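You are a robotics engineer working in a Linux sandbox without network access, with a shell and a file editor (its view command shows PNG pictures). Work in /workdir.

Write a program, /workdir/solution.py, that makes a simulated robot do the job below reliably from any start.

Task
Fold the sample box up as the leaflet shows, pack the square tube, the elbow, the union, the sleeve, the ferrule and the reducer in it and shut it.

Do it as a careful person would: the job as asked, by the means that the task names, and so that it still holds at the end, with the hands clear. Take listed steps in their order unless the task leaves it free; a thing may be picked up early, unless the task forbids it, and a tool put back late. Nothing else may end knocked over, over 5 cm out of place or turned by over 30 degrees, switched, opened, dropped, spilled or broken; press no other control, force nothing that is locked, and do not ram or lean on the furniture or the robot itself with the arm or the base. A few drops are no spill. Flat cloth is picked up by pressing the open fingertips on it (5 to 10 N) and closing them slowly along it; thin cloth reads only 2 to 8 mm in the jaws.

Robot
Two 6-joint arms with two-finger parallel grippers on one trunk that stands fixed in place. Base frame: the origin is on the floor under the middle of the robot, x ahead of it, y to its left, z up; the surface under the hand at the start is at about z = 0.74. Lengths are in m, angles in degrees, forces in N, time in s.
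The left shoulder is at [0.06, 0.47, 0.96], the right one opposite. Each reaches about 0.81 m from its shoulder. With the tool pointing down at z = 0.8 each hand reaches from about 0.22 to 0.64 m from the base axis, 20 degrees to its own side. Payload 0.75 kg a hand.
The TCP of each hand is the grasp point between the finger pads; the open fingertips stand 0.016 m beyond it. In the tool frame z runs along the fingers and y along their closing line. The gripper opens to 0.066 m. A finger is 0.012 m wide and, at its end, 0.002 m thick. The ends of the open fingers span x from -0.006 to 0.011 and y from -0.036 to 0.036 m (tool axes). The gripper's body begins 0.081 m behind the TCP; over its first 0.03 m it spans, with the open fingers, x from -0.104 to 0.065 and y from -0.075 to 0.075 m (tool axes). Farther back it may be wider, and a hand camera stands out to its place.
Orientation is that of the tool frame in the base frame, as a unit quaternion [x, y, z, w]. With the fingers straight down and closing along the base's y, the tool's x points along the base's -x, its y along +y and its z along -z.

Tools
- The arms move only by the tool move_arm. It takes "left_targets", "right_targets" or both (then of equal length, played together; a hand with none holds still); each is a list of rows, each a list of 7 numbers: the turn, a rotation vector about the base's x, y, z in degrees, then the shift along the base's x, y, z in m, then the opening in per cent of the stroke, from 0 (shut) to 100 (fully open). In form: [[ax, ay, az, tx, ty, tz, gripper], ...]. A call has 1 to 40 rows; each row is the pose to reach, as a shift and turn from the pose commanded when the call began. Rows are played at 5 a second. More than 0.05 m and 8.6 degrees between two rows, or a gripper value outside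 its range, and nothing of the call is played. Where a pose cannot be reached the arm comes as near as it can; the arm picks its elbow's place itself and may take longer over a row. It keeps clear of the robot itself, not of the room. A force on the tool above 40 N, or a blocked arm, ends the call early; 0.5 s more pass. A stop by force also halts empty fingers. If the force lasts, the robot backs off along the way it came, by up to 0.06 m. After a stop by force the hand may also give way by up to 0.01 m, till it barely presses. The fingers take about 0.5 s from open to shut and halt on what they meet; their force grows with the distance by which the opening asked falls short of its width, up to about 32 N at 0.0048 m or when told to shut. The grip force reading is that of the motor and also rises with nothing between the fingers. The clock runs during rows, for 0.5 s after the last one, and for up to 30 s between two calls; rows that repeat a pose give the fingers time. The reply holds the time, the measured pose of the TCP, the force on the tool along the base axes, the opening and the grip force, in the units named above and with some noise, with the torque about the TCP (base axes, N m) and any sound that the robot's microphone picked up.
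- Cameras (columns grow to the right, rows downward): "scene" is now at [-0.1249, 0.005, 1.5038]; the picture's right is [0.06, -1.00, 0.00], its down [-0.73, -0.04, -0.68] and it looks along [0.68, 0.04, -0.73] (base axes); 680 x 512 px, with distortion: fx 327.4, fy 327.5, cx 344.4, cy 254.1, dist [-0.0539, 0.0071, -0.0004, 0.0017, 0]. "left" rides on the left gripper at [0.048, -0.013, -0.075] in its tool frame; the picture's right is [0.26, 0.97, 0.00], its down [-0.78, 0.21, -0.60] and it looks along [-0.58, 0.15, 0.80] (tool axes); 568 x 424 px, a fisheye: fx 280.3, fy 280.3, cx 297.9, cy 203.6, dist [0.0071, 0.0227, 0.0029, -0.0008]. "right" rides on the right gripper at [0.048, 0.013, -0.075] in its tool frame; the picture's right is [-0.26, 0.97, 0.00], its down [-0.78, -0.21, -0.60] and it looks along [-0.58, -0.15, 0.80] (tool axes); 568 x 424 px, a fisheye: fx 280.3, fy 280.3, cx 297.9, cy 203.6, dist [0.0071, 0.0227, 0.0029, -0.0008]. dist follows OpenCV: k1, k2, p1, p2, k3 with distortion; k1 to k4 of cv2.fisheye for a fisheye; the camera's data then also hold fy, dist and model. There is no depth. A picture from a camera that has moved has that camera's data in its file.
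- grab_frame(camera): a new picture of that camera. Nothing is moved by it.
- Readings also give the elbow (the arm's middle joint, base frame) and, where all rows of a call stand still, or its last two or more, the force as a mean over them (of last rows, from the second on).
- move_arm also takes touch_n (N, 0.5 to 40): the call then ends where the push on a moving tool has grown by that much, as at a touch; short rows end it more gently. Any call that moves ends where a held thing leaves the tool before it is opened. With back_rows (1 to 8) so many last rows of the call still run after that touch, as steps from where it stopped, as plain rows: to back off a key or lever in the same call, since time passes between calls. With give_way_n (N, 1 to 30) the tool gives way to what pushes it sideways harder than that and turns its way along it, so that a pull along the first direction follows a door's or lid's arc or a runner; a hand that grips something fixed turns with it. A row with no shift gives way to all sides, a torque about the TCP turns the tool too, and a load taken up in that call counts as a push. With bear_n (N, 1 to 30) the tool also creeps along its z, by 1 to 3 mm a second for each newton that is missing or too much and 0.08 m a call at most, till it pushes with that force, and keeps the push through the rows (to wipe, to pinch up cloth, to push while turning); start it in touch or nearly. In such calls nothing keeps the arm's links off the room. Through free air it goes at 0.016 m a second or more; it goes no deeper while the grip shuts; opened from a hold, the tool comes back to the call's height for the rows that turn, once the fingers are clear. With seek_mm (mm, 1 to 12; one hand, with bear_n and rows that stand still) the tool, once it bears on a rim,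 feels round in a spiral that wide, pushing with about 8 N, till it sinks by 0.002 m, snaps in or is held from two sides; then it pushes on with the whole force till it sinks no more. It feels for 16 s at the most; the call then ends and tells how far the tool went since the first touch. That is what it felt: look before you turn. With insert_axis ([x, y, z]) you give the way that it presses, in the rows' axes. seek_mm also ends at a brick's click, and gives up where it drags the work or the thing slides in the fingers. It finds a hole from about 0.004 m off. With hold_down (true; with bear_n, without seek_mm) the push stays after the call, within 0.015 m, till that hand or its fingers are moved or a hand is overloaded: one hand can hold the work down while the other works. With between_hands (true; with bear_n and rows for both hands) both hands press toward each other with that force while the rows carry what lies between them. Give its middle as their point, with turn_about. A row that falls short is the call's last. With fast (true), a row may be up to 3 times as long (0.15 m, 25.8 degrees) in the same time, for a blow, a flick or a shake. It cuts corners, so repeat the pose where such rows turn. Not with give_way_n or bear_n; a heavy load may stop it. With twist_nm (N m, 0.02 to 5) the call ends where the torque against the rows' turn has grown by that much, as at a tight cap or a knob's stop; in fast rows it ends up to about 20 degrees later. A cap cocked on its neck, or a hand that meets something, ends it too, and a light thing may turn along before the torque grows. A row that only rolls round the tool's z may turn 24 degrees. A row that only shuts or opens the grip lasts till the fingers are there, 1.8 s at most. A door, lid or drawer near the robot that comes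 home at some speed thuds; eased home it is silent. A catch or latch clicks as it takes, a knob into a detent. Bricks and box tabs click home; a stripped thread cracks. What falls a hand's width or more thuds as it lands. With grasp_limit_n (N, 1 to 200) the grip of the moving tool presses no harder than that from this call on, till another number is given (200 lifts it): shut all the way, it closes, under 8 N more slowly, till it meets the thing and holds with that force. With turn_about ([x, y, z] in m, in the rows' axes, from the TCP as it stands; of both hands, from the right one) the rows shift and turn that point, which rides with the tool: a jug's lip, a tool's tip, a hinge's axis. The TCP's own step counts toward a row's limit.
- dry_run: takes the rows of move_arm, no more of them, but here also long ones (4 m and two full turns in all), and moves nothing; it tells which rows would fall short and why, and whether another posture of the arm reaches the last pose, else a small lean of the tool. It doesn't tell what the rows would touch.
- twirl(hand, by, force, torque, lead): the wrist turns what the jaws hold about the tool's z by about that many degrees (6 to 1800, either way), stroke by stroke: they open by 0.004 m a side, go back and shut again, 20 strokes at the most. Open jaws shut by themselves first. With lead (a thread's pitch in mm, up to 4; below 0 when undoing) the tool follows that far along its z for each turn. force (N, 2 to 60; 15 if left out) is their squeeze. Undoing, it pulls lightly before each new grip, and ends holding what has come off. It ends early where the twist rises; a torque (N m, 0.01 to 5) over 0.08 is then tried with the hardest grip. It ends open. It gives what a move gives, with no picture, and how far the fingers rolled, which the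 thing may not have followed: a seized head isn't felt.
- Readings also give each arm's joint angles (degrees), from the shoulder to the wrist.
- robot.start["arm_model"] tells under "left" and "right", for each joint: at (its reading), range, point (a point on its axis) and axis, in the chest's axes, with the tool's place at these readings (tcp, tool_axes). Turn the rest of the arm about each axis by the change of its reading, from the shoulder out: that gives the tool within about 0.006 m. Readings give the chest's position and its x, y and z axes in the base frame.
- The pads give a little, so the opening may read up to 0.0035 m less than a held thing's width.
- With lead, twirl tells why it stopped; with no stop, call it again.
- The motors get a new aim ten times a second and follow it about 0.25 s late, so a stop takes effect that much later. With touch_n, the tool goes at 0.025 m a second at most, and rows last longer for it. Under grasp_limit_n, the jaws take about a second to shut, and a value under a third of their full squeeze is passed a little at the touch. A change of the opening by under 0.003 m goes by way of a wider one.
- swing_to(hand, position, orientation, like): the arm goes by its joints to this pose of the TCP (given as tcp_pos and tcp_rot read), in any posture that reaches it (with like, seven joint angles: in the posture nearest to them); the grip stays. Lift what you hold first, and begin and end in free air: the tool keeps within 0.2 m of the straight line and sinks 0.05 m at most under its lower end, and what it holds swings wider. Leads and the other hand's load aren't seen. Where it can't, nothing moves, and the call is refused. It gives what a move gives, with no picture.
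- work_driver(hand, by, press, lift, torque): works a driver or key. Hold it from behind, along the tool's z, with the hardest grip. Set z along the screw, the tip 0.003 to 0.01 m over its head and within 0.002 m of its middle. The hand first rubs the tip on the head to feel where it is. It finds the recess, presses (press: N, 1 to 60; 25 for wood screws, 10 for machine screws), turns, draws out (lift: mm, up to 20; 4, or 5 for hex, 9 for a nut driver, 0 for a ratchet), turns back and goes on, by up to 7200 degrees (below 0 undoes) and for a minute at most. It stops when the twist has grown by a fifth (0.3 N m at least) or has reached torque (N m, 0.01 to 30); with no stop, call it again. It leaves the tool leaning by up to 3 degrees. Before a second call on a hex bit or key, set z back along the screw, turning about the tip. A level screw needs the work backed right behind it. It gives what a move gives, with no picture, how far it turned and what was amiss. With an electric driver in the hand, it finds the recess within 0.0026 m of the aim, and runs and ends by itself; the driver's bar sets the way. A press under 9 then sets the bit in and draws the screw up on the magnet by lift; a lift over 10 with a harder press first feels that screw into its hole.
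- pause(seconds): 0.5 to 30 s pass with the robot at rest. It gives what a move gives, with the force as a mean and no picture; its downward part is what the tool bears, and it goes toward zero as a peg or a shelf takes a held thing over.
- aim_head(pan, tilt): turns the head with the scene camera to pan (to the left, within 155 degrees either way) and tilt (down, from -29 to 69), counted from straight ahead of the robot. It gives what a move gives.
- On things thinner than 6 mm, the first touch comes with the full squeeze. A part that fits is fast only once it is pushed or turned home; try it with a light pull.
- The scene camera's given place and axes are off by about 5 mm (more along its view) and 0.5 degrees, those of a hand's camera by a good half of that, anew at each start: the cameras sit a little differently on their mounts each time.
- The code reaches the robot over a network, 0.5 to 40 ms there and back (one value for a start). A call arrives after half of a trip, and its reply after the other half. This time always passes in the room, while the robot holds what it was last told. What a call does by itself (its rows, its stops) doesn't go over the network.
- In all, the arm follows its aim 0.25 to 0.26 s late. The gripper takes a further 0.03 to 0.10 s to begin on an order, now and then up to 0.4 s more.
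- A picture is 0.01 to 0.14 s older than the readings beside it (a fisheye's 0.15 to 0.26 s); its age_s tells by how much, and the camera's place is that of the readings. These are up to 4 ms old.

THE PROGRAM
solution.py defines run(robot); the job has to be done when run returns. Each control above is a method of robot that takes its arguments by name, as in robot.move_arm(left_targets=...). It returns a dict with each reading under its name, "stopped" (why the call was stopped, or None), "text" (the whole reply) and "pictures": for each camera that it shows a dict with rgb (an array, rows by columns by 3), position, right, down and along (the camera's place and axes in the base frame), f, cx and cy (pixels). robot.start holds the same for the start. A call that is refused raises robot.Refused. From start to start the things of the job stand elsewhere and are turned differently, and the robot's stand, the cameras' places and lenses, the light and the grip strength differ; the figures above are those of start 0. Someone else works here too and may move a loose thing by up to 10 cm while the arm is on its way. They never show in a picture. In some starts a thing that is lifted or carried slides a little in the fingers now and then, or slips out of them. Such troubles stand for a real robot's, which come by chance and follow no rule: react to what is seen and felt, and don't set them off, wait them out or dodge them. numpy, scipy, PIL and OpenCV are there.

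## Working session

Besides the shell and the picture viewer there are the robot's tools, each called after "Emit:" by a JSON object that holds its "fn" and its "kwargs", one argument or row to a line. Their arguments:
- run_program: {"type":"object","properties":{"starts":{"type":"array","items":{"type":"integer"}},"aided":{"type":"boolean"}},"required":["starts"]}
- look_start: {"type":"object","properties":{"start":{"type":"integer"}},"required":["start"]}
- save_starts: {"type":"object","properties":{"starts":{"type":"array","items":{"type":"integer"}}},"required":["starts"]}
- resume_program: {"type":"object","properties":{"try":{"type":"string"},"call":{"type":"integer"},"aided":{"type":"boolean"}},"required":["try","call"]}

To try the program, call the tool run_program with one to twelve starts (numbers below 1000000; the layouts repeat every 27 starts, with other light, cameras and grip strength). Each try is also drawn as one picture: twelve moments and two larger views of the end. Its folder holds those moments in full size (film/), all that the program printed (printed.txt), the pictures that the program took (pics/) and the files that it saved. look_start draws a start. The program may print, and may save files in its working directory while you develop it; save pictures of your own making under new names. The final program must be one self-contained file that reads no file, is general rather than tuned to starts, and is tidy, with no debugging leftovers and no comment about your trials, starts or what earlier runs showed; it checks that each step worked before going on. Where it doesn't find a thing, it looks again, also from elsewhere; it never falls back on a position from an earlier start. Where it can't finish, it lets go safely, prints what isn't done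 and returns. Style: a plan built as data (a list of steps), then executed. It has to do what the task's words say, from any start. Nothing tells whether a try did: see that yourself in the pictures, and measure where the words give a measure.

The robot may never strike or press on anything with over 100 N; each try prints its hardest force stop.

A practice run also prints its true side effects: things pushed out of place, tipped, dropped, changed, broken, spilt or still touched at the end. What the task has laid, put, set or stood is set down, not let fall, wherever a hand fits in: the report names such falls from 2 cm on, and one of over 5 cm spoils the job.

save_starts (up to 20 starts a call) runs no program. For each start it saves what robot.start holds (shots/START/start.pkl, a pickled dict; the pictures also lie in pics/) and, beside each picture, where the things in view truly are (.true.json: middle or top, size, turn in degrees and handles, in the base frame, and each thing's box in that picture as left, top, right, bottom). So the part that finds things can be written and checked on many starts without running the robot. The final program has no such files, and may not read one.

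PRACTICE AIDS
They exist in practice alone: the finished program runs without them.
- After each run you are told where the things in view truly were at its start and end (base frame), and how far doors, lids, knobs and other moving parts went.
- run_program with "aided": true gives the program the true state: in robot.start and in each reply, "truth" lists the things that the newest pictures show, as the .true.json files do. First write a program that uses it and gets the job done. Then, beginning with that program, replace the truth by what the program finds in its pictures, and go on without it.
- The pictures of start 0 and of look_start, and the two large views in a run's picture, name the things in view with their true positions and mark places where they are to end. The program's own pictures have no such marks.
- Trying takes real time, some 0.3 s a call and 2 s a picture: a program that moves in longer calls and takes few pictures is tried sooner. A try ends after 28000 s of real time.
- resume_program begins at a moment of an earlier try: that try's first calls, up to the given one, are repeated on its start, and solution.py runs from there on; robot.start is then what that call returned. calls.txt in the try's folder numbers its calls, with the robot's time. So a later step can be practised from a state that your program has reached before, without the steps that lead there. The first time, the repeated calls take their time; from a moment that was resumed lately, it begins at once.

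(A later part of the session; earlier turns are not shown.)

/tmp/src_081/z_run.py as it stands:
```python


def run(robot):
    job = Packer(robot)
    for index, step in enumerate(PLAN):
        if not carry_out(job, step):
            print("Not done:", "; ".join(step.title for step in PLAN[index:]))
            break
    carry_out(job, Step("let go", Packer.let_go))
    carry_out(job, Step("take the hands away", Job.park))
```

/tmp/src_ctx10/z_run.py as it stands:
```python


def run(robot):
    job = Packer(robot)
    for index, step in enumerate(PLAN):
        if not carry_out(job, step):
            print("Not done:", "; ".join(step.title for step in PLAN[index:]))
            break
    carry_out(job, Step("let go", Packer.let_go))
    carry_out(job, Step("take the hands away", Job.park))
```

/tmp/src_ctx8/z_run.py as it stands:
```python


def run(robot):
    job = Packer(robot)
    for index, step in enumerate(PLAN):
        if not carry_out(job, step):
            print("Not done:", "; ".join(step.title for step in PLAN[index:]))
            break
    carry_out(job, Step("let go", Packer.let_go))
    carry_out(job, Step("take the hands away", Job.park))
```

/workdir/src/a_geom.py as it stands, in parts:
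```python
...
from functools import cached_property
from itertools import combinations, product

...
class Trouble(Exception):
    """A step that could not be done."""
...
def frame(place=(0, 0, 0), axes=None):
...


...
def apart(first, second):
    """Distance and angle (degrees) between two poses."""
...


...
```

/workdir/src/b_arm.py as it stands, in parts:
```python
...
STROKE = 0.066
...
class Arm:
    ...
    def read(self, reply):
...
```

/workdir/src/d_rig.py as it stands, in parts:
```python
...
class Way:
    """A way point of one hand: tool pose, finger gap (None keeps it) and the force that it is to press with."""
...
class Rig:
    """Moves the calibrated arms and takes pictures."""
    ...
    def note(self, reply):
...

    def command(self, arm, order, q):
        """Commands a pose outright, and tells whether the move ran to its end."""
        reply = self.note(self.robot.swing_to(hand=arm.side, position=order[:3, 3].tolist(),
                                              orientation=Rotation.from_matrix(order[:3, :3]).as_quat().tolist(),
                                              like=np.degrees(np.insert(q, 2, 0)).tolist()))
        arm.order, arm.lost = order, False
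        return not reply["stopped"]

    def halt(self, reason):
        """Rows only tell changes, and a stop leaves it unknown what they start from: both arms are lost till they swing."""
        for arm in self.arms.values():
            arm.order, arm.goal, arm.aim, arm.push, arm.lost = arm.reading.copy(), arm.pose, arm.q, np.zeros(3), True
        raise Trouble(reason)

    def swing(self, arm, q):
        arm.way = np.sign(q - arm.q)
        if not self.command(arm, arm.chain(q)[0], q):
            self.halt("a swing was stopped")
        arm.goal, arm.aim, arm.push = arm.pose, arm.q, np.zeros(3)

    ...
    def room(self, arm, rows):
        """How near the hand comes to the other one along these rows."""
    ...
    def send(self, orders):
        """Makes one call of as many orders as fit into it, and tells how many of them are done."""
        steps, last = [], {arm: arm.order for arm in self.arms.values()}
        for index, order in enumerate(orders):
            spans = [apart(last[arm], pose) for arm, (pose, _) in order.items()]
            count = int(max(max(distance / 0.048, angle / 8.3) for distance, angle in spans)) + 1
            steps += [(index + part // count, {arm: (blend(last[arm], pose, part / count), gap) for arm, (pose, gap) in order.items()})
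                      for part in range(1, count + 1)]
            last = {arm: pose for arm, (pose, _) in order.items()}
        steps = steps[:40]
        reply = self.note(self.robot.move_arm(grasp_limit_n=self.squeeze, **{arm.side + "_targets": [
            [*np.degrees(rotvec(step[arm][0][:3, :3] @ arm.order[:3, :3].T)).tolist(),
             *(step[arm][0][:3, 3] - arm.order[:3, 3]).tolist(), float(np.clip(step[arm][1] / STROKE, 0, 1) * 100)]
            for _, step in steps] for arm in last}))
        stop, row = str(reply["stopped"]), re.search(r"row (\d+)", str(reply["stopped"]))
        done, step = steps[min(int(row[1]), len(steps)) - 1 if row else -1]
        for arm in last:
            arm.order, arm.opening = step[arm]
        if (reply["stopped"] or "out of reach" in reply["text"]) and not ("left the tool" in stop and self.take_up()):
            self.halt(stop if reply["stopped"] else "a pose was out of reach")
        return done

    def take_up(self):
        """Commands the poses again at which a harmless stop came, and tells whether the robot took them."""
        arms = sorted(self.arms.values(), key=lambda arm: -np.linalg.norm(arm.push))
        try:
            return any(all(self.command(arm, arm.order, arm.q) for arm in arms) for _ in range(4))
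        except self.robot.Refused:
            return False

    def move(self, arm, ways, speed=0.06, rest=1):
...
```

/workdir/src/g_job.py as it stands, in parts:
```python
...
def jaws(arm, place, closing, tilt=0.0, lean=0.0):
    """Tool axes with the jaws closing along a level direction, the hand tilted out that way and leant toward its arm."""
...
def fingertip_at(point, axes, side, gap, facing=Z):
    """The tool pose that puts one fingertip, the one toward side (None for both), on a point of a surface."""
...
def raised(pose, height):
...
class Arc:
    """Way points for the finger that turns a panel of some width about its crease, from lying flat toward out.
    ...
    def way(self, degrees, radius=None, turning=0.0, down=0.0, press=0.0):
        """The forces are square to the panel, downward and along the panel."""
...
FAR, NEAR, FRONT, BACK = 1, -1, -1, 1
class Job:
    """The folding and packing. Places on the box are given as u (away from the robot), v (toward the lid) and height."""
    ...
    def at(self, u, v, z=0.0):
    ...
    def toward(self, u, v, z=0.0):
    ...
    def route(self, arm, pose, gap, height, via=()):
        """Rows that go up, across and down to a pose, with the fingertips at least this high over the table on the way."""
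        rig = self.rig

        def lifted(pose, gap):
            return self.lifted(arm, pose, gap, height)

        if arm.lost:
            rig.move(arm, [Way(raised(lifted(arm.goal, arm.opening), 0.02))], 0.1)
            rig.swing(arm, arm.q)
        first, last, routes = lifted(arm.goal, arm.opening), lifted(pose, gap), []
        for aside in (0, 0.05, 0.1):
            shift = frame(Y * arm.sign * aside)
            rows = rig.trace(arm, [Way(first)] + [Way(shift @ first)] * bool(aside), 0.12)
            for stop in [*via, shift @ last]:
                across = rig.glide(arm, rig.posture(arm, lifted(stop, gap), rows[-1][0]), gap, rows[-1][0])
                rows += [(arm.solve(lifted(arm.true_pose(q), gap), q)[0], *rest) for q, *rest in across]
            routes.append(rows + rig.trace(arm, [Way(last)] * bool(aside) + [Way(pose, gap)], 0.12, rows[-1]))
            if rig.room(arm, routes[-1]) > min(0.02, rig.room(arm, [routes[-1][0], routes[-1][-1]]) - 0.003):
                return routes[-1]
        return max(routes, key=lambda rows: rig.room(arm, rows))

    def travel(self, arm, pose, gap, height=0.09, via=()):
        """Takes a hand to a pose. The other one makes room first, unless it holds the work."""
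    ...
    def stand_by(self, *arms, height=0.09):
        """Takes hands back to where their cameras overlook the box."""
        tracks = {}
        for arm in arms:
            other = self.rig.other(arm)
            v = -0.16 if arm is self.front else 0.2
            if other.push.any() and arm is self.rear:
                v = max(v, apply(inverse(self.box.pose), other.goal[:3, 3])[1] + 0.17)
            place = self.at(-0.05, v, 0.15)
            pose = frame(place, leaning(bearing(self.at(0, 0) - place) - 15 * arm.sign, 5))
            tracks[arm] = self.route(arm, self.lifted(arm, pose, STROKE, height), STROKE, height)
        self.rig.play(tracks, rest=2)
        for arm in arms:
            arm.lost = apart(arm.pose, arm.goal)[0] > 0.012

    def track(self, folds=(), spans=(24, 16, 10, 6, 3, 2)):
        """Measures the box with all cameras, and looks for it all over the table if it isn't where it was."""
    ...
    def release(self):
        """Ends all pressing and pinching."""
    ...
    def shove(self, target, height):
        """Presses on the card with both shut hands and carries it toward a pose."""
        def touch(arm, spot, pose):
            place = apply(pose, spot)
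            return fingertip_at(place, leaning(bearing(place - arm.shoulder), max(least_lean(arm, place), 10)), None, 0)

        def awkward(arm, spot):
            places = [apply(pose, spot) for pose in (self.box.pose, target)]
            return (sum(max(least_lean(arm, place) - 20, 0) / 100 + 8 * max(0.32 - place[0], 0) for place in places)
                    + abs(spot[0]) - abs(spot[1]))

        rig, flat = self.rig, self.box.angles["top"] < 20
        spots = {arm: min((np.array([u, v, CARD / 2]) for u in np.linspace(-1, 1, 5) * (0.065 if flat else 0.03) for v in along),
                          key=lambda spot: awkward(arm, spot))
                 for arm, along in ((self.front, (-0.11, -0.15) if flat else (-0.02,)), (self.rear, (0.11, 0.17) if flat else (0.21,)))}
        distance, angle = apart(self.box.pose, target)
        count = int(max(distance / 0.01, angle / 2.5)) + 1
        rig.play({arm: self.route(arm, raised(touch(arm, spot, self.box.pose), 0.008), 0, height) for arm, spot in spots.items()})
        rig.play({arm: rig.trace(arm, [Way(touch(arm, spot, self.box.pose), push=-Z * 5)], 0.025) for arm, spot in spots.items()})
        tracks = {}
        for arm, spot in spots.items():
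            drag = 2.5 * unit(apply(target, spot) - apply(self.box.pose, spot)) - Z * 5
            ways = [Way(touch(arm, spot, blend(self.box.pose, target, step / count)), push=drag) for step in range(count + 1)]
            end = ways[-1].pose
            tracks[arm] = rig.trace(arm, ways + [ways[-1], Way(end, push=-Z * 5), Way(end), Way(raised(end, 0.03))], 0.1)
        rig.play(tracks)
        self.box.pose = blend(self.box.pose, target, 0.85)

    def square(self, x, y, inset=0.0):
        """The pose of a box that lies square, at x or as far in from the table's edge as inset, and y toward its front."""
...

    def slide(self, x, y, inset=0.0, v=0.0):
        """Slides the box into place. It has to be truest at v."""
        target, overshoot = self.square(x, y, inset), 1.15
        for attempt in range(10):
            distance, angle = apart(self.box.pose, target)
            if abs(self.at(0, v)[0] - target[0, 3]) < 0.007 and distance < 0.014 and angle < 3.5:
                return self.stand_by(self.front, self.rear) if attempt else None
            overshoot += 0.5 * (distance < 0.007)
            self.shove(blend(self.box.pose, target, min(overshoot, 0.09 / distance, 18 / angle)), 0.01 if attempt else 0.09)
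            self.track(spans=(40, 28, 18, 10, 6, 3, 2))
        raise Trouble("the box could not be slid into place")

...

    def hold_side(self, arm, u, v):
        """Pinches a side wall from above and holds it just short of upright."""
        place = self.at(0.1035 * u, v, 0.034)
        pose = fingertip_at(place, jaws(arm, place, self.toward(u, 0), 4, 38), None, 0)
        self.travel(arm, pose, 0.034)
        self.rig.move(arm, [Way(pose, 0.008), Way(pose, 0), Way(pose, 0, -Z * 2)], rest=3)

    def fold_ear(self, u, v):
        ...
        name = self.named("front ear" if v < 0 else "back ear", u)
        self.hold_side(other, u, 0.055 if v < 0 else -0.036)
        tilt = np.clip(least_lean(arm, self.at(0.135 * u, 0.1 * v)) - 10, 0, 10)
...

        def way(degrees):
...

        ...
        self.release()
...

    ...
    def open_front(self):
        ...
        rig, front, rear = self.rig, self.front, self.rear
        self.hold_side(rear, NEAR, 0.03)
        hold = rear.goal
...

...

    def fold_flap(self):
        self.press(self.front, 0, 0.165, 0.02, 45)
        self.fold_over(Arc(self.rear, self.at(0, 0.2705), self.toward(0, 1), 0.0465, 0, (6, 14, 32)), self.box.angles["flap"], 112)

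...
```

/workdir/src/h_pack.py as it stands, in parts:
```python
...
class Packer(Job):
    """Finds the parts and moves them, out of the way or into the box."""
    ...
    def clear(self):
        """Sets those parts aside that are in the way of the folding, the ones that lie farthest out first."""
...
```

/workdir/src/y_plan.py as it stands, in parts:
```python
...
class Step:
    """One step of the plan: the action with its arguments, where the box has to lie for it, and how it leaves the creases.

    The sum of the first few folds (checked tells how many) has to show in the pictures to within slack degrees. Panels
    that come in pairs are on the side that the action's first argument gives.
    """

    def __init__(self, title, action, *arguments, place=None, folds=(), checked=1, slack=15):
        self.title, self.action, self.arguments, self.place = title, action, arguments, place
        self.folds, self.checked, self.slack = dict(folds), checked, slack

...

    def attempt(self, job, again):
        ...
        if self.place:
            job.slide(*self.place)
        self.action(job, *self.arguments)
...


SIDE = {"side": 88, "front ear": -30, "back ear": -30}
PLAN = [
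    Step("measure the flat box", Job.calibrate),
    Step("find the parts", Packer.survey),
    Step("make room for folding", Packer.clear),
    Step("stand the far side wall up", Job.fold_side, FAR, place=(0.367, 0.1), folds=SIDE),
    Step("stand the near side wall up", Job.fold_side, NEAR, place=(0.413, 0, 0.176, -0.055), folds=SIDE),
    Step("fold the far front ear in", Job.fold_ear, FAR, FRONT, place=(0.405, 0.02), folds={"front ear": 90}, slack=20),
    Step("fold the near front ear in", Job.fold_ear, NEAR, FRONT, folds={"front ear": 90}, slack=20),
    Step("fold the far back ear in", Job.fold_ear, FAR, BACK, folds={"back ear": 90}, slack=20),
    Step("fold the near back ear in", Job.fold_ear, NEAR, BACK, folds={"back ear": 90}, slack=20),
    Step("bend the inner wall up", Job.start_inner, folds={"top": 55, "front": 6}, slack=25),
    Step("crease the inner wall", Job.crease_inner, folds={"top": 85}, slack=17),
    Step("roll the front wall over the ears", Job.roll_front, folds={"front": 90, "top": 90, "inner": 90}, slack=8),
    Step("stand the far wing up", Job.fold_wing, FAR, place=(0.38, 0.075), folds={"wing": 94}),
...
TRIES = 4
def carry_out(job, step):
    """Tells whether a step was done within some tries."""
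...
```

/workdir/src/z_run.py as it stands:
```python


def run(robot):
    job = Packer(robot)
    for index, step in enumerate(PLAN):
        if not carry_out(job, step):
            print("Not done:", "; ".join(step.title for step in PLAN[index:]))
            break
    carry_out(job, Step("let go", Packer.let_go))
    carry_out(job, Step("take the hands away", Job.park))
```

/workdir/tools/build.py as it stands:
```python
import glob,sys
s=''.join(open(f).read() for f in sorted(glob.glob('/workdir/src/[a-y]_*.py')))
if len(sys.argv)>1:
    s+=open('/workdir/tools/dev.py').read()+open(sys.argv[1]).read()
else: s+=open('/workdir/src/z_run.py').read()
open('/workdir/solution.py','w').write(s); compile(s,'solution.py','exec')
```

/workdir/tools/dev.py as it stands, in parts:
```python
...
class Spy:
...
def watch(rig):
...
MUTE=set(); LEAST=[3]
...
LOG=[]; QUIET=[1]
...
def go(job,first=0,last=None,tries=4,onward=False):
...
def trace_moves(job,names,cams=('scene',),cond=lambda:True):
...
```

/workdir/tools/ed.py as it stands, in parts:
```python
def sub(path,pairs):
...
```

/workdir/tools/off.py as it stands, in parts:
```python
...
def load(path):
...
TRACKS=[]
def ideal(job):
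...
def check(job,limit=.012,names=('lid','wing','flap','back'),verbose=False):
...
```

```bash
cd /workdir && cp -r src keep/src_095 2>/dev/null; sed -n 1,25p src/a_geom.py; cat tools/ed.py; cat > /tmp/e1.py <<'EOF'
exec(open('/workdir/tools/ed.py').read())
sub('src/d_rig.py',[
('''    def command(self, arm, order, q):
        """Commands a pose outright, and tells whether the move ran to its end."""
        reply = self.note(self.robot.swing_to(hand=arm.side, position=order[:3, 3].tolist(),
                                              orientation=Rotation.from_matrix(order[:3, :3]).as_quat().tolist(),
                                              like=np.degrees(np.insert(q, 2, 0)).tolist()))
        arm.order, arm.lost = order, False
        return not reply["stopped"]

    def halt(self, reason):
        """Rows only tell changes, and a stop leaves it unknown what they start from: both arms are lost till they swing."""
        for arm in self.arms.values():
            arm.order, arm.goal, arm.aim, arm.push, arm.lost = arm.reading.copy(), arm.pose, arm.q, np.zeros(3), True
        raise Trouble(reason)
''','''    def command(self, arm, order, q):
        """Commands a pose outright, and tells whether the move ran to its end."""
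        reply = self.note(self.robot.swing_to(hand=arm.side, position=order[:3, 3].tolist(),
                                              orientation=Rotation.from_matrix(order[:3, :3]).as_quat().tolist(),
                                              like=np.degrees(np.insert(q, 2, 0)).tolist()))
        arm.order, arm.lost = order, False
        return not reply["stopped"]

    def lose(self):
        """Rows only tell changes, and a stop leaves it in doubt what they start from: both arms are lost till they swing."""
        for arm in self.arms.values():
            arm.order, arm.lost = arm.reading.copy(), True

    def halt(self, reason):
        self.lose()
        for arm in self.arms.values():
            arm.goal, arm.aim, arm.push = arm.pose, arm.q, np.zeros(3)
        raise Trouble(reason)
'''),
('''        if (reply["stopped"] or "out of reach" in reply["text"]) and not ("left the tool" in stop and self.take_up()):
            self.halt(stop if reply["stopped"] else "a pose was out of reach")
        return done

    def take_up(self):
        """Commands the poses again at which a harmless stop came, and tells whether the robot took them."""
        arms = sorted(self.arms.values(), key=lambda arm: -np.linalg.norm(arm.push))
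        try:
            return any(all(self.command(arm, arm.order, arm.q) for arm in arms) for _ in range(4))
        except self.robot.Refused:
            return False
''','''        if "left the tool" in stop:
            self.take_up()
        elif reply["stopped"] or "out of reach" in reply["text"]:
            self.halt(stop if reply["stopped"] else "a pose was out of reach")
        return done

    def take_up(self):
        """Commands the poses again at which a harmless stop came. Where that is refused, the arm goes on from where it stands."""
        orders = sorted(((arm, arm.order) for arm in self.arms.values()), key=lambda pair: -np.linalg.norm(pair[0].push))
        self.lose()
        for arm, order in orders * 3:
            with suppress(self.robot.Refused):
                if arm.lost and not self.command(arm, order, arm.q):
                    self.lose()
''')])
sub('src/a_geom.py',[('from itertools import','from contextlib import suppress\nfrom itertools import')])
sub('src/g_job.py',[
('''            rig.swing(arm, arm.q)
        first, last''','''            with suppress(rig.robot.Refused):
                rig.swing(arm, arm.q)
        first, last'''),
('arm.lost = apart(arm.pose, arm.goal)[0] > 0.012','arm.lost |= apart(arm.pose, arm.goal)[0] > 0.012'),
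('rig, flat = self.rig, self.box.angles["top"] < 20','rig, flat = self.rig, self.box.angles["front"] + self.box.angles["top"] < 10'),
('''    def slide(self, x, y, inset=0.0, v=0.0):
        """Slides the box into place. It has to be truest at v."""''','''    def slide(self, x, y, inset=0.0, v=0.0, leeway=1.0):
        """Slides the box into place, unless it is there to within leeway times the usual limits. It has to be truest at v."""'''),
('''            if abs(self.at(0, v)[0] - target[0, 3]) < 0.007 and distance < 0.014 and angle < 3.5:''',
'''            if max(abs(self.at(0, v)[0] - target[0, 3]) / 0.007, distance / 0.014, angle / 3.5) < (1 if attempt else leeway):'''),
('''    def hold_side(self, arm, u, v):
        """Pinches a side wall from above and holds it just short of upright."""
        place = self.at(0.1035 * u, v, 0.034)
        pose = fingertip_at(place, jaws(arm, place, self.toward(u, 0), 4, 38), None, 0)''',
'''    def hold_side(self, arm, u, v, z=0.034):
        """Pinches a side wall or a wing from above and holds it just short of upright."""
        place = self.at(u, v, z)
        pose = fingertip_at(place, jaws(arm, place, self.toward(np.sign(u), 0), 4, 38), None, 0)'''),
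('self.hold_side(other, u, 0.055 if v < 0 else -0.036)','self.hold_side(other, 0.1035 * u, 0.055 if v < 0 else -0.036)'),
('self.hold_side(rear, NEAR, 0.03)','self.hold_side(rear, -0.1035, 0.03)'),
('''    def fold_flap(self):
''','''    def open_flap(self):
        """Tips the lid by a wing so that a finger gets under its flap, and bends that up till it stays off the table."""
        rig, front, rear = self.rig, self.front, self.rear
        arc = Arc(rear, self.at(-0.066, 0.2705), self.toward(0, 1), 0.0465, tilts=(40, 40, 40), radius=0.028)
        self.hold_side(front, -0.098, 0.2, 0.026)
        hold = front.goal
        self.travel(rear, arc.way(4, 0.068).pose, STROKE)
        rig.move(front, [Way(raised(hold, 0.022))], rest=2)
        rig.move(rear, [arc.way(7)], 0.05)
        rig.move(front, [Way(hold, 0, -Z * 6)])
        rig.move(rear, [arc.way(a, turning=1) for a in (25, 45)], 0.04, rest=2)
        rig.move(rear, [arc.way(10), arc.way(5, 0.07)])
        self.release()
        self.stand_by(front, rear)
        self.track({"flap": 16})

    def fold_flap(self):
        if self.box.angles["flap"] < 8:
            self.open_flap()
''')])
sub('src/y_plan.py',[
('''    that come in pairs are on the side that the action's first argument gives.
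    """

    def __init__(self, title, action, *arguments, place=None, folds=(), checked=1, slack=15):
        self.title, self.action, self.arguments, self.place = title, action, arguments, place
''','''    that come in pairs are on the side that the action's first argument gives. The leeway for the place holds for the first try.
    """

    def __init__(self, title, action, *arguments, place=None, leeway=1, folds=(), checked=1, slack=15):
        self.title, self.action, self.arguments, self.place, self.leeway = title, action, arguments, place, leeway
'''),
('job.slide(*self.place)','job.slide(*self.place, leeway=1 if again else self.leeway)'),
('SIDE = {','TRAY = (0.405, 0.02)\nSIDE = {'),
('FAR, FRONT, place=(0.405, 0.02),','FAR, FRONT, place=TRAY,'),
('NEAR, FRONT, folds','NEAR, FRONT, place=TRAY, leeway=3, folds'),
('FAR, BACK, folds','FAR, BACK, place=TRAY, leeway=2.5, folds'),
('NEAR, BACK, folds','NEAR, BACK, place=TRAY, leeway=3, folds'),
('Job.start_inner, folds','Job.start_inner, place=TRAY, leeway=1.4, folds'),
('Job.crease_inner, folds','Job.crease_inner, place=TRAY, leeway=3, folds'),
('Job.roll_front, folds','Job.roll_front, place=TRAY, leeway=3,\n         folds'),
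])
EOF
python3 /tmp/e1.py && cat > /tmp/o3.py <<'EOF'
exec(open('/workdir/tools/off.py').read())
def trk(job,folds=(),spans=None): job.box.angles|=dict(folds)
Job.track=trk
for f in ('runs/094_start124/s13_346.pkl','runs/094_start118/s13_379.pkl'):
  for d in ((0,0),(.012,0),(0,-.014),(-.012,.014)):
    job=load(f); ideal(job); job.box.pose=frame((d[0],d[1]*job.front.sign,0))@job.square(.41,.1)
    for a in job.rig.arms.values(): a.goal=a.pose
    play=Rig.play; out=[]
    def p(rig,tracks,rest=1):
        for a,rows in tracks.items():
            q=np.degrees([r[0]+a.offsets for r in rows]); out.append(f"{'F' if a is job.front else 'R'} room {rig.room(a,rows)*1000:.0f} q5 {q[:,4].min():.0f} q2 {q[:,1].max():.0f} q4 {q[-1,3]:.0f}")
        play(rig,tracks,rest)
    Rig.play=p
    try: job.open_flap()
    except Trouble as t: print(t)
    print(job.flip,d,' | '.join(out[:8]))
    if d==(0,0): check(job,.012,('side','back','wing','front','inner'))
    TRACKS.clear()
EOF
python3 /tmp/o3.py
```

```text
"""Folds the sample box, packs the six parts in it and shuts it.

The job is the list PLAN near the end of this file. Each of its steps is checked with the cameras, and tried again if it
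did not work. Lengths are in m, angles in degrees unless they are a joint's or a rotation vector's, forces in N.
"""
import re
from functools import cached_property
from itertools import combinations, product

import cv2
import numpy as np
from scipy.ndimage import gaussian_filter, map_coordinates, median_filter
from scipy.optimize import least_squares
from scipy.spatial.distance import cdist
from scipy.spatial.transform import Rotation

TABLE = 0.74
CARD = 0.0016
X, Y, Z = np.eye(3)


class Trouble(Exception):
    """A step that could not be done."""


def sub(path,pairs):
    s=open(path).read()
    for a,b in pairs:
        assert a in s,(path,a)
        s=s.replace(a,b)
    open(path,'w').write(s)
def between(path,a,b,new):
    s=open(path).read(); i=s.index(a); j=s.index(b,i+1) if b else len(s); open(path,'w').write(s[:i]+new+s[j:])
-1 (0, 0) R room 285 q5 55 q2 12 q4 6 | F room 78 q5 23 q2 48 q4 39 | F room 105 q5 23 q2 48 q4 39 | R room 65 q5 37 q2 26 q4 80 | F room 65 q5 24 q2 46 q4 36 | R room 27 q5 35 q2 28 q4 83 | F room 26 q5 23 q2 48 q4 39 | R room 32 q5 35 q2 27 q4 79
    left p None 0 ('wing+', 'fing') 2 5
    left p None 1 ('wing+', 'fing') 1 3
    left p None 0 ('wing+', 'fing') 1 3
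    left p None 0 ('wing+', 'fing') 0 3
    left p None 9 ('wing+', 'fing') 0 18
-1 (0.012, 0) R room 285 q5 55 q2 12 q4 6 | F room 77 q5 24 q2 48 q4 39 | F room 104 q5 24 q2 48 q4 39 | R room 65 q5 38 q2 27 q4 78 | F room 65 q5 25 q2 47 q4 35 | R room 27 q5 35 q2 29 q4 80 | F room 26 q5 24 q2 48 q4 39 | R room 32 q5 35 q2 28 q4 77
-1 (0, -0.014) R room 285 q5 55 q2 12 q4 6 | F room 64 q5 24 q2 50 q4 35 | F room 94 q5 24 q2 50 q4 35 | R room 65 q5 38 q2 25 q4 79 | F room 65 q5 25 q2 48 q4 32 | R room 27 q5 35 q2 27 q4 82 | F room 26 q5 24 q2 50 q4 35 | R room 32 q5 35 q2 26 q4 79
-1 (-0.012, 0.014) R room 285 q5 55 q2 12 q4 6 | F room 93 q5 20 q2 45 q4 44 | F room 117 q5 20 q2 45 q4 44 | R room 65 q5 36 q2 25 q4 84 | F room 65 q5 21 q2 43 q4 39 | R room 27 q5 33 q2 27 q4 86 | F room 26 q5 20 q2 45 q4 44 | R room 32 q5 33 q2 27 q4 82
1 (0, 0) R room 287 q5 55 q2 12 q4 6 | F room 80 q5 23 q2 48 q4 39 | F room 107 q5 23 q2 48 q4 39 | R room 65 q5 37 q2 26 q4 80 | F room 65 q5 24 q2 46 q4 36 | R room 27 q5 35 q2 28 q4 83 | F room 26 q5 23 q2 48 q4 39 | R room 32 q5 35 q2 27 q4 79
    right p None 1 ('wing-', 'fing') 2 5
    right p None 0 ('wing-', 'fing') 0 3
    right p None 0 ('wing-', 'fing') 0 3
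    right p None 1 ('wing-', 'fing') 0 3
    right p None 9 ('wing-', 'fing') 0 18
1 (0.012, 0) R room 287 q5 55 q2 12 q4 6 | F room 79 q5 24 q2 49 q4 39 | F room 106 q5 24 q2 49 q4 39 | R room 65 q5 38 q2 27 q4 78 | F room 65 q5 25 q2 47 q4 35 | R room 27 q5 35 q2 29 q4 80 | F room 26 q5 24 q2 49 q4 39 | R room 32 q5 35 q2 28 q4 77
1 (0, -0.014) R room 287 q5 55 q2 12 q4 6 | F room 66 q5 24 q2 50 q4 35 | F room 95 q5 24 q2 50 q4 35 | R room 65 q5 38 q2 25 q4 79 | F room 65 q5 25 q2 48 q4 32 | R room 27 q5 35 q2 27 q4 82 | F room 26 q5 24 q2 50 q4 35 | R room 32 q5 35 q2 26 q4 79
1 (-0.012, 0.014) R room 287 q5 55 q2 12 q4 6 | F room 95 q5 20 q2 45 q4 44 | F room 119 q5 20 q2 45 q4 44 | R room 65 q5 36 q2 25 q4 84 | F room 65 q5 21 q2 43 q4 39 | R room 27 q5 33 q2 27 q4 86 | F room 26 q5 20 q2 45 q4 44 | R room 32 q5 33 q2 27 q4 82
```

```bash
cd /workdir && cat > exp/p2.py <<'EOF'
def run(robot):
    spy=Spy(robot); job=Packer(spy); watch(job.rig)
    MUTE.update('l r Rbe Lbe Rfe Lfe Rside Lside'.split())
    if not go(job,0,3) or not go(job,12,14): return
    job.slide(*PLAN[14].place)
    off=trace_moves(job,['lid flap','lid','back wall','left lid wing','right lid wing'],('rear',))
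    go(job,14,15); off()
EOF
python3 tools/build.py exp/p2.py
```

```text
(no output)
```

Emit:
{"fn": "run_program", "kwargs": {
  "starts": [26,112],
  "aided": true
}}

```text
start 26: the program ran to its end; ended at 310 s after 196 calls; force stops 0; side effects: none; picture: runs/097_start26/film.png
truly, at the start (base frame, m): sample box middle [0.439, -0.064, 0.741], turned 173.0 degrees; square tube middle [0.371, 0.415, 0.75], turned -145.0 degrees; sample box inside top [0.439, -0.065, 0.742], turned 173.0 degrees; elbow middle [0.419, 0.255, 0.752], turned -100.0 degrees; union middle [0.333, 0.186, 0.755], turned -42.0 degrees; sleeve middle [0.486, -0.471, 0.75], turned -96.0 degrees; ferrule middle [0.294, -0.448, 0.751], turned 114.0 degrees; reducer middle [0.405, -0.431, 0.755], turned 156.0 degrees; sample box right front ear middle [0.325, 0.053, 0.741], turned to -0.0 degrees (shut 90.0, open 0.0); sample box wall top middle [0.456, 0.066, 0.741], turned to -0.0 degrees (shut 90.0, open 0.0); sample box inner wall middle [0.459, 0.095, 0.741], turned to -0.0 degrees (shut 90.0, open 0.0); sample box front wall middle [0.452, 0.037, 0.741], turned to -0.0 degrees (shut 90.0, open 0.0); sample box right side middle [0.312, -0.048, 0.741], turned to 0.0 degrees (shut 90.0, open 0.0); sample box lid middle [0.413, -0.262, 0.741], turned to 0.0 degrees (shut 90.0, open 0.0); sample box lid flap middle [0.401, -0.355, 0.741], turned to -0.0 degrees (shut 90.0, open 0.0); sample box back wall middle [0.426, -0.165, 0.741], turned to -0.0 degrees (shut 90.0, open 0.0)
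truly, at the end (base frame, m): sample box middle [0.407, 0.106, 0.741], turned -179.0 degrees; square tube middle [0.371, 0.415, 0.75], turned -145.0 degrees; sample box inside top [0.407, 0.105, 0.742], turned -179.0 degrees; elbow middle [0.471, 0.364, 0.752], turned -106.0 degrees; union middle [0.308, 0.344, 0.755], turned -31.0 degrees; sleeve middle [0.486, -0.471, 0.75], turned -96.0 degrees; ferrule middle [0.294, -0.448, 0.751], turned 114.0 degrees; reducer middle [0.405, -0.431, 0.755], turned 156.0 degrees; sample box lid flap middle [0.411, -0.178, 0.76], turned to 55.6 degrees (shut 90.0, open 0.0); sample box inner wall middle [0.406, 0.266, 0.741], turned to 0.2 degrees (shut 90.0, open 0.0); sample box wall top middle [0.406, 0.237, 0.741], turned to -0.0 degrees (shut 90.0, open 0.0); sample box front wall middle [0.406, 0.208, 0.741], turned to 0.2 degrees (shut 90.0, open 0.0); sample box right front ear middle [0.278, 0.206, 0.742], turned to 1.0 degrees (shut 90.0, open 0.0); sample box right lid wing middle [0.311, -0.099, 0.762], turned to 85.7 degrees (shut 90.0, open 0.0); sample box lid middle [0.41, -0.094, 0.741], turned to 0.0 degrees (shut 90.0, open 0.0); sample box right side middle [0.279, 0.104, 0.742], turned to 1.1 degrees (shut 90.0, open 0.0)
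truly, parts that move: sample box right front ear turns from 90 (shut) to 0 (open) degrees: -0 at the start, -0 to 1.1 on the way, 1 at the end; sample box wall top turns from 90 (shut) to 0 (open) degrees: -0 at the start, -0.1 to -0 on the way, -0 at the end; sample box inner wall turns from 90 (shut) to 0 (open) degrees: -0 at the start, -0 to 0.2 on the way, 0.2 at the end; sample box front wall turns from 90 (shut) to 0 (open) degrees: -0 at the start, -0.1 to 0.3 on the way, 0.2 at the end; sample box right side turns from 90 (shut) to 0 (open) degrees: 0 at the start, 0 to 1.3 on the way, 1.1 at the end; sample box lid turns from 90 (shut) to 0 (open) degrees: 0 at the start, -0.7 to 0.2 on the way, 0 at the end; sample box lid flap turns from 90 (shut) to 0 (open) degrees: -0 at the start, -0 to 108.9 on the way, 55.6 at the end; sample box back wall turns from 90 (shut) to 0 (open) degrees: -0 at the start, -0.2 to -0 on the way, -0.1 at the end
DONE t 74.8
DONE t 232.5
DONE t 310.2

start 112: the program ran to its end; ended at 324 s after 197 calls; force stops 0; side effects: none; picture: runs/097_start112/film.png
truly, at the start (base frame, m): sample box middle [0.388, -0.127, 0.741], turned -18.0 degrees; square tube middle [0.321, 0.377, 0.75], turned -11.0 degrees; sample box inside top [0.388, -0.126, 0.742], turned -18.0 degrees; elbow middle [0.501, 0.41, 0.752], turned -137.0 degrees; union middle [0.388, 0.264, 0.755], turned 91.0 degrees; sleeve middle [0.706, -0.376, 0.75], turned 7.0 degrees; ferrule middle [0.629, -0.284, 0.751], turned -80.0 degrees; reducer middle [0.386, -0.457, 0.755], turned -156.0 degrees; sample box front wall middle [0.356, -0.224, 0.741], turned to -0.0 degrees (shut 90.0, open 0.0); sample box wall top middle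 [0.347, -0.252, 0.741], turned to -0.0 degrees (shut 90.0, open 0.0); sample box inner wall middle [0.338, -0.279, 0.741], turned to -0.0 degrees (shut 90.0, open 0.0); sample box left front ear middle [0.235, -0.183, 0.741], turned to -0.0 degrees (shut 90.0, open 0.0); sample box right front ear middle [0.477, -0.264, 0.741], turned to -0.0 degrees (shut 90.0, open 0.0); sample box left lid wing middle [0.34, 0.103, 0.741], turned to 0.0 degrees (shut 90.0, open 0.0); sample box left side middle [0.266, -0.087, 0.741], turned to -0.0 degrees (shut 90.0, open 0.0); sample box right side middle [0.51, -0.168, 0.741], turned to 0.0 degrees (shut 90.0, open 0.0)
truly, at the end (base frame, m): sample box middle [0.398, -0.106, 0.741], turned -2.0 degrees; square tube middle [0.323, 0.369, 0.75], turned 0.0 degrees; sample box inside top [0.398, -0.105, 0.742], turned -2.0 degrees; elbow middle [0.501, 0.41, 0.752], turned -137.0 degrees; union middle [0.386, 0.451, 0.755], turned 180.0 degrees; sleeve middle [0.706, -0.376, 0.75], turned 7.0 degrees; ferrule middle [0.581, -0.349, 0.751], turned -95.0 degrees; reducer middle [0.386, -0.457, 0.755], turned -156.0 degrees; sample box lid flap middle [0.405, 0.178, 0.76], turned to 55.4 degrees (shut 90.0, open 0.0); sample box inner wall middle [0.393, -0.266, 0.741], turned to 0.1 degrees (shut 90.0, open 0.0); sample box wall top middle [0.394, -0.237, 0.741], turned to -0.1 degrees (shut 90.0, open 0.0); sample box front wall middle [0.395, -0.208, 0.741], turned to 0.3 degrees (shut 90.0, open 0.0); sample box left front ear middle [0.267, -0.204, 0.742], turned to 0.8 degrees (shut 90.0, open 0.0); sample box left lid wing middle [0.304, 0.1, 0.762], turned to 86.3 degrees (shut 90.0, open 0.0); sample box lid middle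 [0.403, 0.094, 0.741], turned to 0.0 degrees (shut 90.0, open 0.0); sample box left side middle [0.27, -0.102, 0.742], turned to 1.1 degrees (shut 90.0, open 0.0)
truly, parts that move: sample box front wall turns from 90 (shut) to 0 (open) degrees: -0 at the start, -0.1 to 0.5 on the way, 0.3 at the end; sample box wall top turns from 90 (shut) to 0 (open) degrees: -0 at the start, -0.2 to -0 on the way, -0.1 at the end; sample box inner wall turns from 90 (shut) to 0 (open) degrees: -0 at the start, -0 to 0.2 on the way, 0.1 at the end; sample box left front ear turns from 90 (shut) to 0 (open) degrees: -0 at the start, -0 to 0.8 on the way, 0.8 at the end; sample box right front ear turns from 90 (shut) to 0 (open) degrees: -0 at the start, -0 to -0 on the way, 0 at the end; sample box left lid wing turns from 90 (shut) to 0 (open) degrees: 0 at the start, 0 to 172 on the way, 86.3 at the end; sample box left side turns from 90 (shut) to 0 (open) degrees: -0 at the start, -0 to 1.2 on the way, 1.1 at the end; sample box right side turns from 90 (shut) to 0 (open) degrees: 0 at the start, 0 to 0 on the way, 0 at the end
DONE t 96.9
DONE t 245.4
DONE t 323.5
```

```bash
cd /workdir; for s in 26 112; do tail -3 runs/097_start$s/log.txt | cut -c1-200; cut -c1-170 runs/097_start$s/moves.txt; done
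```

```text
12 97 [53 0.86] [59 0.85] L L L [97 0.95 moved 6 7 Lwing 93/92]
13 139 [103 0.88] [109 0.88] L L [139 0.93 Rwing 93/92]
14 196 [145 0.89] [175 0.93 flap 15/18] [196 0.94 flap 54/56]
148 hold_s z1 t0 flap 1 lid 0 Lwing 92 Rwing 92 |R [55, 283, 131] d[2, 2, -2] g66/66 F[10, 10, -2]
150 hold_s z1 t0 flap 1 lid 0 Rwing 92 |R [56, 362, 133] d[1, 1, 0] g66/66 F[10, 8, -1]
152 hold_s z1 t0 flap 1 Rwing 92 |R [58, 438, 134] d[0, -3, 1] g66/66 F[11, 6, -2]
154 hold_s z1 t0 flap 1 lid 0 back -0 Lwing 92 Rwing 92 |F [99, 203, 28] d[0, -1, -1] g33/34 F[-6, 12, 4]
156 hold_s z1 t0 flap 1 lid 0 back -0 Lwing 92 Rwing 85 |F [100, 204, 28] d[2, 1, -1] g1/0 F[2, -3, 5]
158 open_f z1 t0 flap 1 lid 0 back -0 Lwing 92 Rwing 85 |R [66, 313, 28] d[0, 0, 2] g66/66 F[-7, -4, 5]
160 open_f z14 t5 flap 1 lid -1 back -0 Lwing 92 Rwing 82 |F [101, 205, 51] d[3, 1, 0] g1/0 F[-1, 2, -7]
162 open_f z15 t5 flap 1 lid -1 back -0 Lwing 92 Rwing 82 |R [67, 276, 23] d[1, 2, 0] g66/66 F[-6, -7, 5]
164 open_f z2 t1 flap 19 lid 0 back -0 Lwing 92 Rwing 87 |F [102, 202, 27] d[4, -2, -2] g1/0 F[1, 1, 12]
166 open_f z2 t1 flap 42 lid 0 back -0 Lwing 92 Rwing 87 |R [67, 266, 39] d[1, 0, -1] g66/66 F[-2, -4, -10]
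168 open_f z1 t0 flap 18 lid 0 back -0 Lwing 92 Rwing 86 |R [66, 315, 28] d[0, 0, 1] g66/66 F[8, 4, -8]
170 releas z1 t0 flap 18 lid 0 back -0 Lwing 92 Rwing 86 |F [99, 205, 32] d[1, 1, 3] g25/25 F[-2, 1, -4]
172 open_f z1 t0 flap 18 lid 0 back -0 Rwing 86 |F [53, -158, 133] d[3, 3, 0] g66/66 F[8, -8, -2] |R [50, 202, 133] d[-1, 0, 0] g66/66 F[-9, -10, -1]
177 press z1 t0 flap 18 lid 0 Lwing 92 Rwing 86 |R [50, 284, 133] d[0, 1, 0] g66/66 F[10, 9, -1]
179 press z1 t0 flap 18 lid 0 Rwing 86 |R [53, 364, 134] d[1, 1, 1] g66/66 F[10, 8, -2]
181 press z1 t0 flap 18 lid 0 back -0 Lwing 92 Rwing 86 |F [2, 167, 15] d[2, -1, -2] g20/20 F[-9, 11, 6]
183 press z1 t0 flap 18 lid 0 back -0 Lwing 92 Rwing 86 |F [2, 167, 5] d[2, -1, 1] g20/20 F[9, -14, 13]
185 push_o z1 t0 flap 18 lid 0 back -0 Lwing 92 Rwing 86 |R [1, 293, 3] d[1, -1, -1] g66/66 F[3, 3, 5]
187 push_o z1 t0 flap 109 lid 0 back -0 Lwing 92 Rwing 86 |R [-1, 238, 44] d[-1, 0, 0] g48/49 F[-7, -6, 4]
189 push_o z1 t0 flap 56 lid 0 back -0 Lwing 92 Rwing 86 |R [0, 266, 28] d[0, 1, 1] g66/66 F[-10, -8, 2]
191 fold_o z1 t0 flap 56 lid 0 back -0 Lwing 92 Rwing 86 |R [49, 329, 133] d[-1, -1, 0] g66/66 F[10, 7, -3]
193 fold_o z1 t0 flap 56 lid 0 Rwing 86 |F [49, -163, 133] d[-1, -2, 0] g65/66 F[9, -8, -2]
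12 98 [62 0.86] [68 0.88] L L [98 0.94 moved 7 6 Rwing 93/92]
13 140 [104 0.88] [110 0.89] L L [140 0.92 Lwing 91/92]
14 197 [146 0.87] [176 0.92 flap 20/20] [197 0.91 flap 57/55]
149 hold_s z1 t0 flap 0 lid 0 Lwing 92 Rwing 92 |R [-51, 282, 133] d[2, 0, 0] g65/66 F[9, -10, -1]
151 hold_s z1 t0 flap 0 lid 0 Lwing 92 |R [-53, 361, 134] d[3, -1, 1] g65/66 F[10, -8, -2]
153 hold_s z1 t0 flap 0 Lwing 92 |R [-54, 440, 136] d[4, -2, 3] g65/66 F[11, -5, -3]
155 hold_s z1 t0 flap 0 lid 0 back -0 Lwing 92 Rwing 92 |F [-99, 204, 29] d[-1, 0, 0] g34/34 F[-6, -12, 5]
157 hold_s z1 t0 flap 0 lid 0 back -0 Lwing 86 Rwing 92 |F [-98, 205, 30] d[0, 1, 1] g1/0 F[7, 11, 6]
159 open_f z1 t0 flap 0 lid 0 back -0 Lwing 86 Rwing 92 |R [-65, 313, 28] d[1, 0, 3] g65/66 F[-8, 2, 5]
161 open_f z13 t4 flap 0 lid -1 back -0 Lwing 83 Rwing 92 |F [-101, 206, 50] d[-2, 2, -1] g1/0 F[0, 2, -7]
163 open_f z13 t4 flap 4 lid -2 back -0 Lwing 84 Rwing 92 |R [-63, 274, 25] d[3, 1, 1] g66/66 F[-7, 8, 5]
165 open_f z2 t0 flap 22 lid 0 back -0 Lwing 87 Rwing 92 |F [-100, 204, 30] d[-2, 0, 1] g1/0 F[2, 1, 11]
167 open_f z3 t1 flap 44 lid 0 back -0 Lwing 87 Rwing 92 |R [-66, 265, 40] d[0, -1, -1] g66/66 F[-3, 2, -10]
169 open_f z1 t0 flap 20 lid 0 back -0 Lwing 86 Rwing 92 |R [-64, 315, 28] d[2, 0, 1] g65/66 F[7, -5, -9]
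171 releas z1 t0 flap 20 lid 0 back -0 Lwing 86 Rwing 92 |F [-98, 207, 34] d[0, 3, 4] g25/25 F[0, -1, -5]
173 open_f z1 t0 flap 20 lid 0 back -0 Lwing 86 |F [-51, -162, 132] d[-1, -1, -1] g66/66 F[10, 7, -4] |R [-50, 201, 133] d[0, 0, 0] g65/66 F[-6, 9, 0]
178 press z1 t0 flap 20 lid 0 Lwing 86 Rwing 92 |R [-44, 281, 135] d[2, -2, 2] g65/66 F[11, -11, -2]
180 press z1 t0 flap 20 lid 0 Lwing 86 |R [-46, 360, 134] d[3, -3, 1] g65/66 F[11, -7, -1]
182 press z1 t0 flap 20 lid 0 back -0 Lwing 86 Rwing 92 |F [-2, 168, 14] d[-2, 0, -3] g20/20 F[-9, -10, 7]
184 press z1 t0 flap 20 lid 0 back -0 Lwing 86 Rwing 92 |F [-3, 166, 3] d[-3, -2, -1] g20/20 F[0, 5, 17]
186 push_o z1 t0 flap 20 lid 0 back -0 Lwing 86 Rwing 92 |R [-1, 293, 4] d[-1, -1, 0] g65/66 F[3, -3, 5]
188 push_o z1 t0 flap 107 lid 0 back -0 Lwing 86 Rwing 92 |R [2, 239, 45] d[2, 0, 1] g49/49 F[-11, 7, 4]
190 push_o z1 t0 flap 56 lid 0 back -0 Lwing 86 Rwing 92 |R [1, 265, 27] d[1, 0, 0] g66/66 F[-9, 9, 2]
192 fold_o z1 t0 flap 56 lid 0 back -0 Lwing 86 Rwing 92 |R [-49, 330, 134] d[1, 0, 1] g66/66 F[9, -8, -3]
194 fold_o z1 t0 flap 55 lid 0 Lwing 86 |F [-48, -161, 133] d[2, 1, 0] g66/66 F[9, 8, -4]
```

```bash
cd /workdir && cat > /tmp/e2.py <<'EOF'
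exec(open('/workdir/tools/ed.py').read())
sub('src/g_job.py',[
('''    def hold_side(self, arm, u, v, z=0.034):
        """Pinches a side wall or a wing from above and holds it just short of upright."""
        place = self.at(u, v, z)
        pose = fingertip_at(place, jaws(arm, place, self.toward(np.sign(u), 0), 4, 38), None, 0)''',
'''    def hold_wall(self, arm, u, v, z=0.034, slant=4):
        """Pinches the side wall or wing whose crease lies at u from above, and holds it slanted outward."""
        out = self.toward(np.sign(u), 0)
        place = self.at(u, v, z) + out * z * np.tan(np.radians(slant))
        pose = fingertip_at(place, jaws(arm, place, out, slant, 38), None, 0)'''),
('self.hold_side(other, 0.1035 * u,','self.hold_wall(other, 0.101 * u,'),
('self.hold_side(rear, -0.1035, 0.03)','self.hold_wall(rear, -0.101, 0.03)'),
('self.hold_side(front, -0.098, 0.2, 0.026)','self.hold_wall(front, -0.0975, 0.198, 0.026, -14)'),
])
EOF
python3 /tmp/e2.py && python3 /tmp/o3.py | grep -v "wing"; python3 tools/lint.py; cat > exp/full.py <<'EOF'
def run(robot):
    spy=Spy(robot); job=Packer(spy); watch(job.rig)
    MUTE.update('l r Rbe Lbe Rfe Lfe Rside Lside'.split())
    shove=Job.shove
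    def logged(job,target,height): LOG.append('S'); shove(job,target,height)
    Job.shove=logged
    go(job,tries=TRIES)
    carry_out(job, Step("let go", Packer.let_go))
    carry_out(job, Step("take the hands away", Job.park))
EOF
python3 tools/build.py exp/full.py
```

```text
-1 (0, 0) R room 285 q5 55 q2 12 q4 6 | F room 77 q5 43 q2 53 q4 48 | F room 106 q5 43 q2 53 q4 48 | R room 62 q5 37 q2 26 q4 80 | F room 66 q5 43 q2 52 q4 46 | R room 26 q5 35 q2 28 q4 83 | F room 27 q5 43 q2 53 q4 48 | R room 34 q5 35 q2 27 q4 79
-1 (0.012, 0) R room 285 q5 55 q2 12 q4 6 | F room 77 q5 44 q2 55 q4 47 | F room 105 q5 44 q2 55 q4 47 | R room 62 q5 38 q2 27 q4 78 | F room 66 q5 45 q2 54 q4 45 | R room 26 q5 35 q2 29 q4 80 | F room 27 q5 44 q2 55 q4 47 | R room 34 q5 35 q2 28 q4 77
-1 (0, -0.014) R room 285 q5 55 q2 12 q4 6 | F room 63 q5 44 q2 56 q4 46 | F room 95 q5 44 q2 56 q4 46 | R room 62 q5 38 q2 25 q4 79 | F room 66 q5 45 q2 55 q4 44 | R room 26 q5 35 q2 27 q4 82 | F room 27 q5 44 q2 56 q4 46 | R room 34 q5 35 q2 26 q4 79
-1 (-0.012, 0.014) R room 285 q5 55 q2 12 q4 6 | F room 91 q5 40 q2 50 q4 51 | F room 117 q5 40 q2 50 q4 51 | R room 62 q5 36 q2 25 q4 84 | F room 66 q5 41 q2 49 q4 49 | R room 26 q5 33 q2 27 q4 86 | F room 27 q5 40 q2 50 q4 51 | R room 34 q5 33 q2 27 q4 82
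1 (0, 0) R room 287 q5 55 q2 12 q4 6 | F room 79 q5 43 q2 54 q4 48 | F room 108 q5 43 q2 54 q4 48 | R room 62 q5 37 q2 26 q4 80 | F room 66 q5 43 q2 52 q4 46 | R room 26 q5 35 q2 28 q4 83 | F room 27 q5 43 q2 54 q4 48 | R room 34 q5 35 q2 27 q4 79
1 (0.012, 0) R room 287 q5 55 q2 12 q4 6 | F room 78 q5 44 q2 55 q4 47 | F room 107 q5 44 q2 55 q4 47 | R room 62 q5 38 q2 27 q4 78 | F room 66 q5 45 q2 54 q4 45 | R room 26 q5 35 q2 29 q4 80 | F room 27 q5 44 q2 55 q4 47 | R room 34 q5 35 q2 28 q4 77
1 (0, -0.014) R room 287 q5 55 q2 12 q4 6 | F room 65 q5 44 q2 56 q4 46 | F room 96 q5 44 q2 56 q4 46 | R room 62 q5 38 q2 25 q4 79 | F room 66 q5 45 q2 55 q4 44 | R room 26 q5 35 q2 27 q4 82 | F room 27 q5 44 q2 56 q4 46 | R room 34 q5 35 q2 26 q4 79
1 (-0.012, 0.014) R room 287 q5 55 q2 12 q4 6 | F room 93 q5 40 q2 50 q4 51 | F room 119 q5 40 q2 50 q4 51 | R room 62 q5 36 q2 25 q4 84 | F room 66 q5 41 q2 49 q4 49 | R room 26 q5 33 q2 27 q4 86 | F room 27 q5 40 q2 50 q4 51 | R room 34 q5 33 q2 27 q4 82
unused def overlay 1962
unused arg crop overlay
unused arg rig watch
unused def report 1990
unused def say 2002
unused arg job say
unused var TRIES 2077
unused def joints 2093
unused arg job joints
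unused def part_report 2103
unused def stepwise 2106
unused var last 2107
unused arg cond trace_moves
unused def run 2141
unused import time
unused attr watched 2075
unused import cKDTree
unused attr watched 2085
long [(1450, 152), (1602, 156), (1627, 155), (1634, 156), (1636, 155), (1800, 151), (1803, 151), (1922, 197), (1924, 224), (1930, 204), (1937, 164), (1938, 151), (1956, 215), (1966, 177), (1979, 154), (1988, 175), (1993, 229), (1994, 200), (1999, 483), (2006, 285), (2016, 177), (2045, 153), (2047, 254), (2049, 180), (2095, 186), (2097, 179), (2105, 305), (2113, 262), (2119, 350), (2134, 170), (2137, 288)]
```

```bash
cd /workdir && cat > exp/full2.py <<'EOF'
def run(robot):
    spy=Spy(robot); job=Packer(spy); watch(job.rig)
    MUTE.update('l r Rbe Lbe Rfe Lfe Rside Lside'.split())
    mode=int(os.getcwd().rstrip('/').split('start')[-1])%3 if 'start' in os.getcwd() else int(robot.start['left_tcp_pos'][0]*1e4)%3
    print('mode',mode)
    shove=Job.shove
    def logged(job,target,height): LOG.append('S'); shove(job,target,height)
    Job.shove=logged
    if mode==0:
        take=Rig.take_up
        def take_up(rig):
            cmd=Rig.command
            def refuse(*a): raise rig.robot.Refused('test')
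            Rig.command=refuse
            try: take(rig)
            finally: Rig.command=cmd
            LOG.append('REFUSED')
        Rig.take_up=take_up
    if mode==1:
        ok=go(job,0,8)
        for i in (8,9,10,11):
            if ok:
                if i!=8 or 1:
                    try: job.slide(0.43,0.05)
                    except Trouble as t: print('displace',t)
                    LOG.append('DISPLACED')
                ok=go(job,i,i+1)
        if ok: go(job,12)
    else: go(job,tries=TRIES)
    carry_out(job, Step("let go", Packer.let_go))
    carry_out(job, Step("take the hands away", Job.park))
EOF
python3 tools/build.py exp/full2.py
```

```text
(no output)
```

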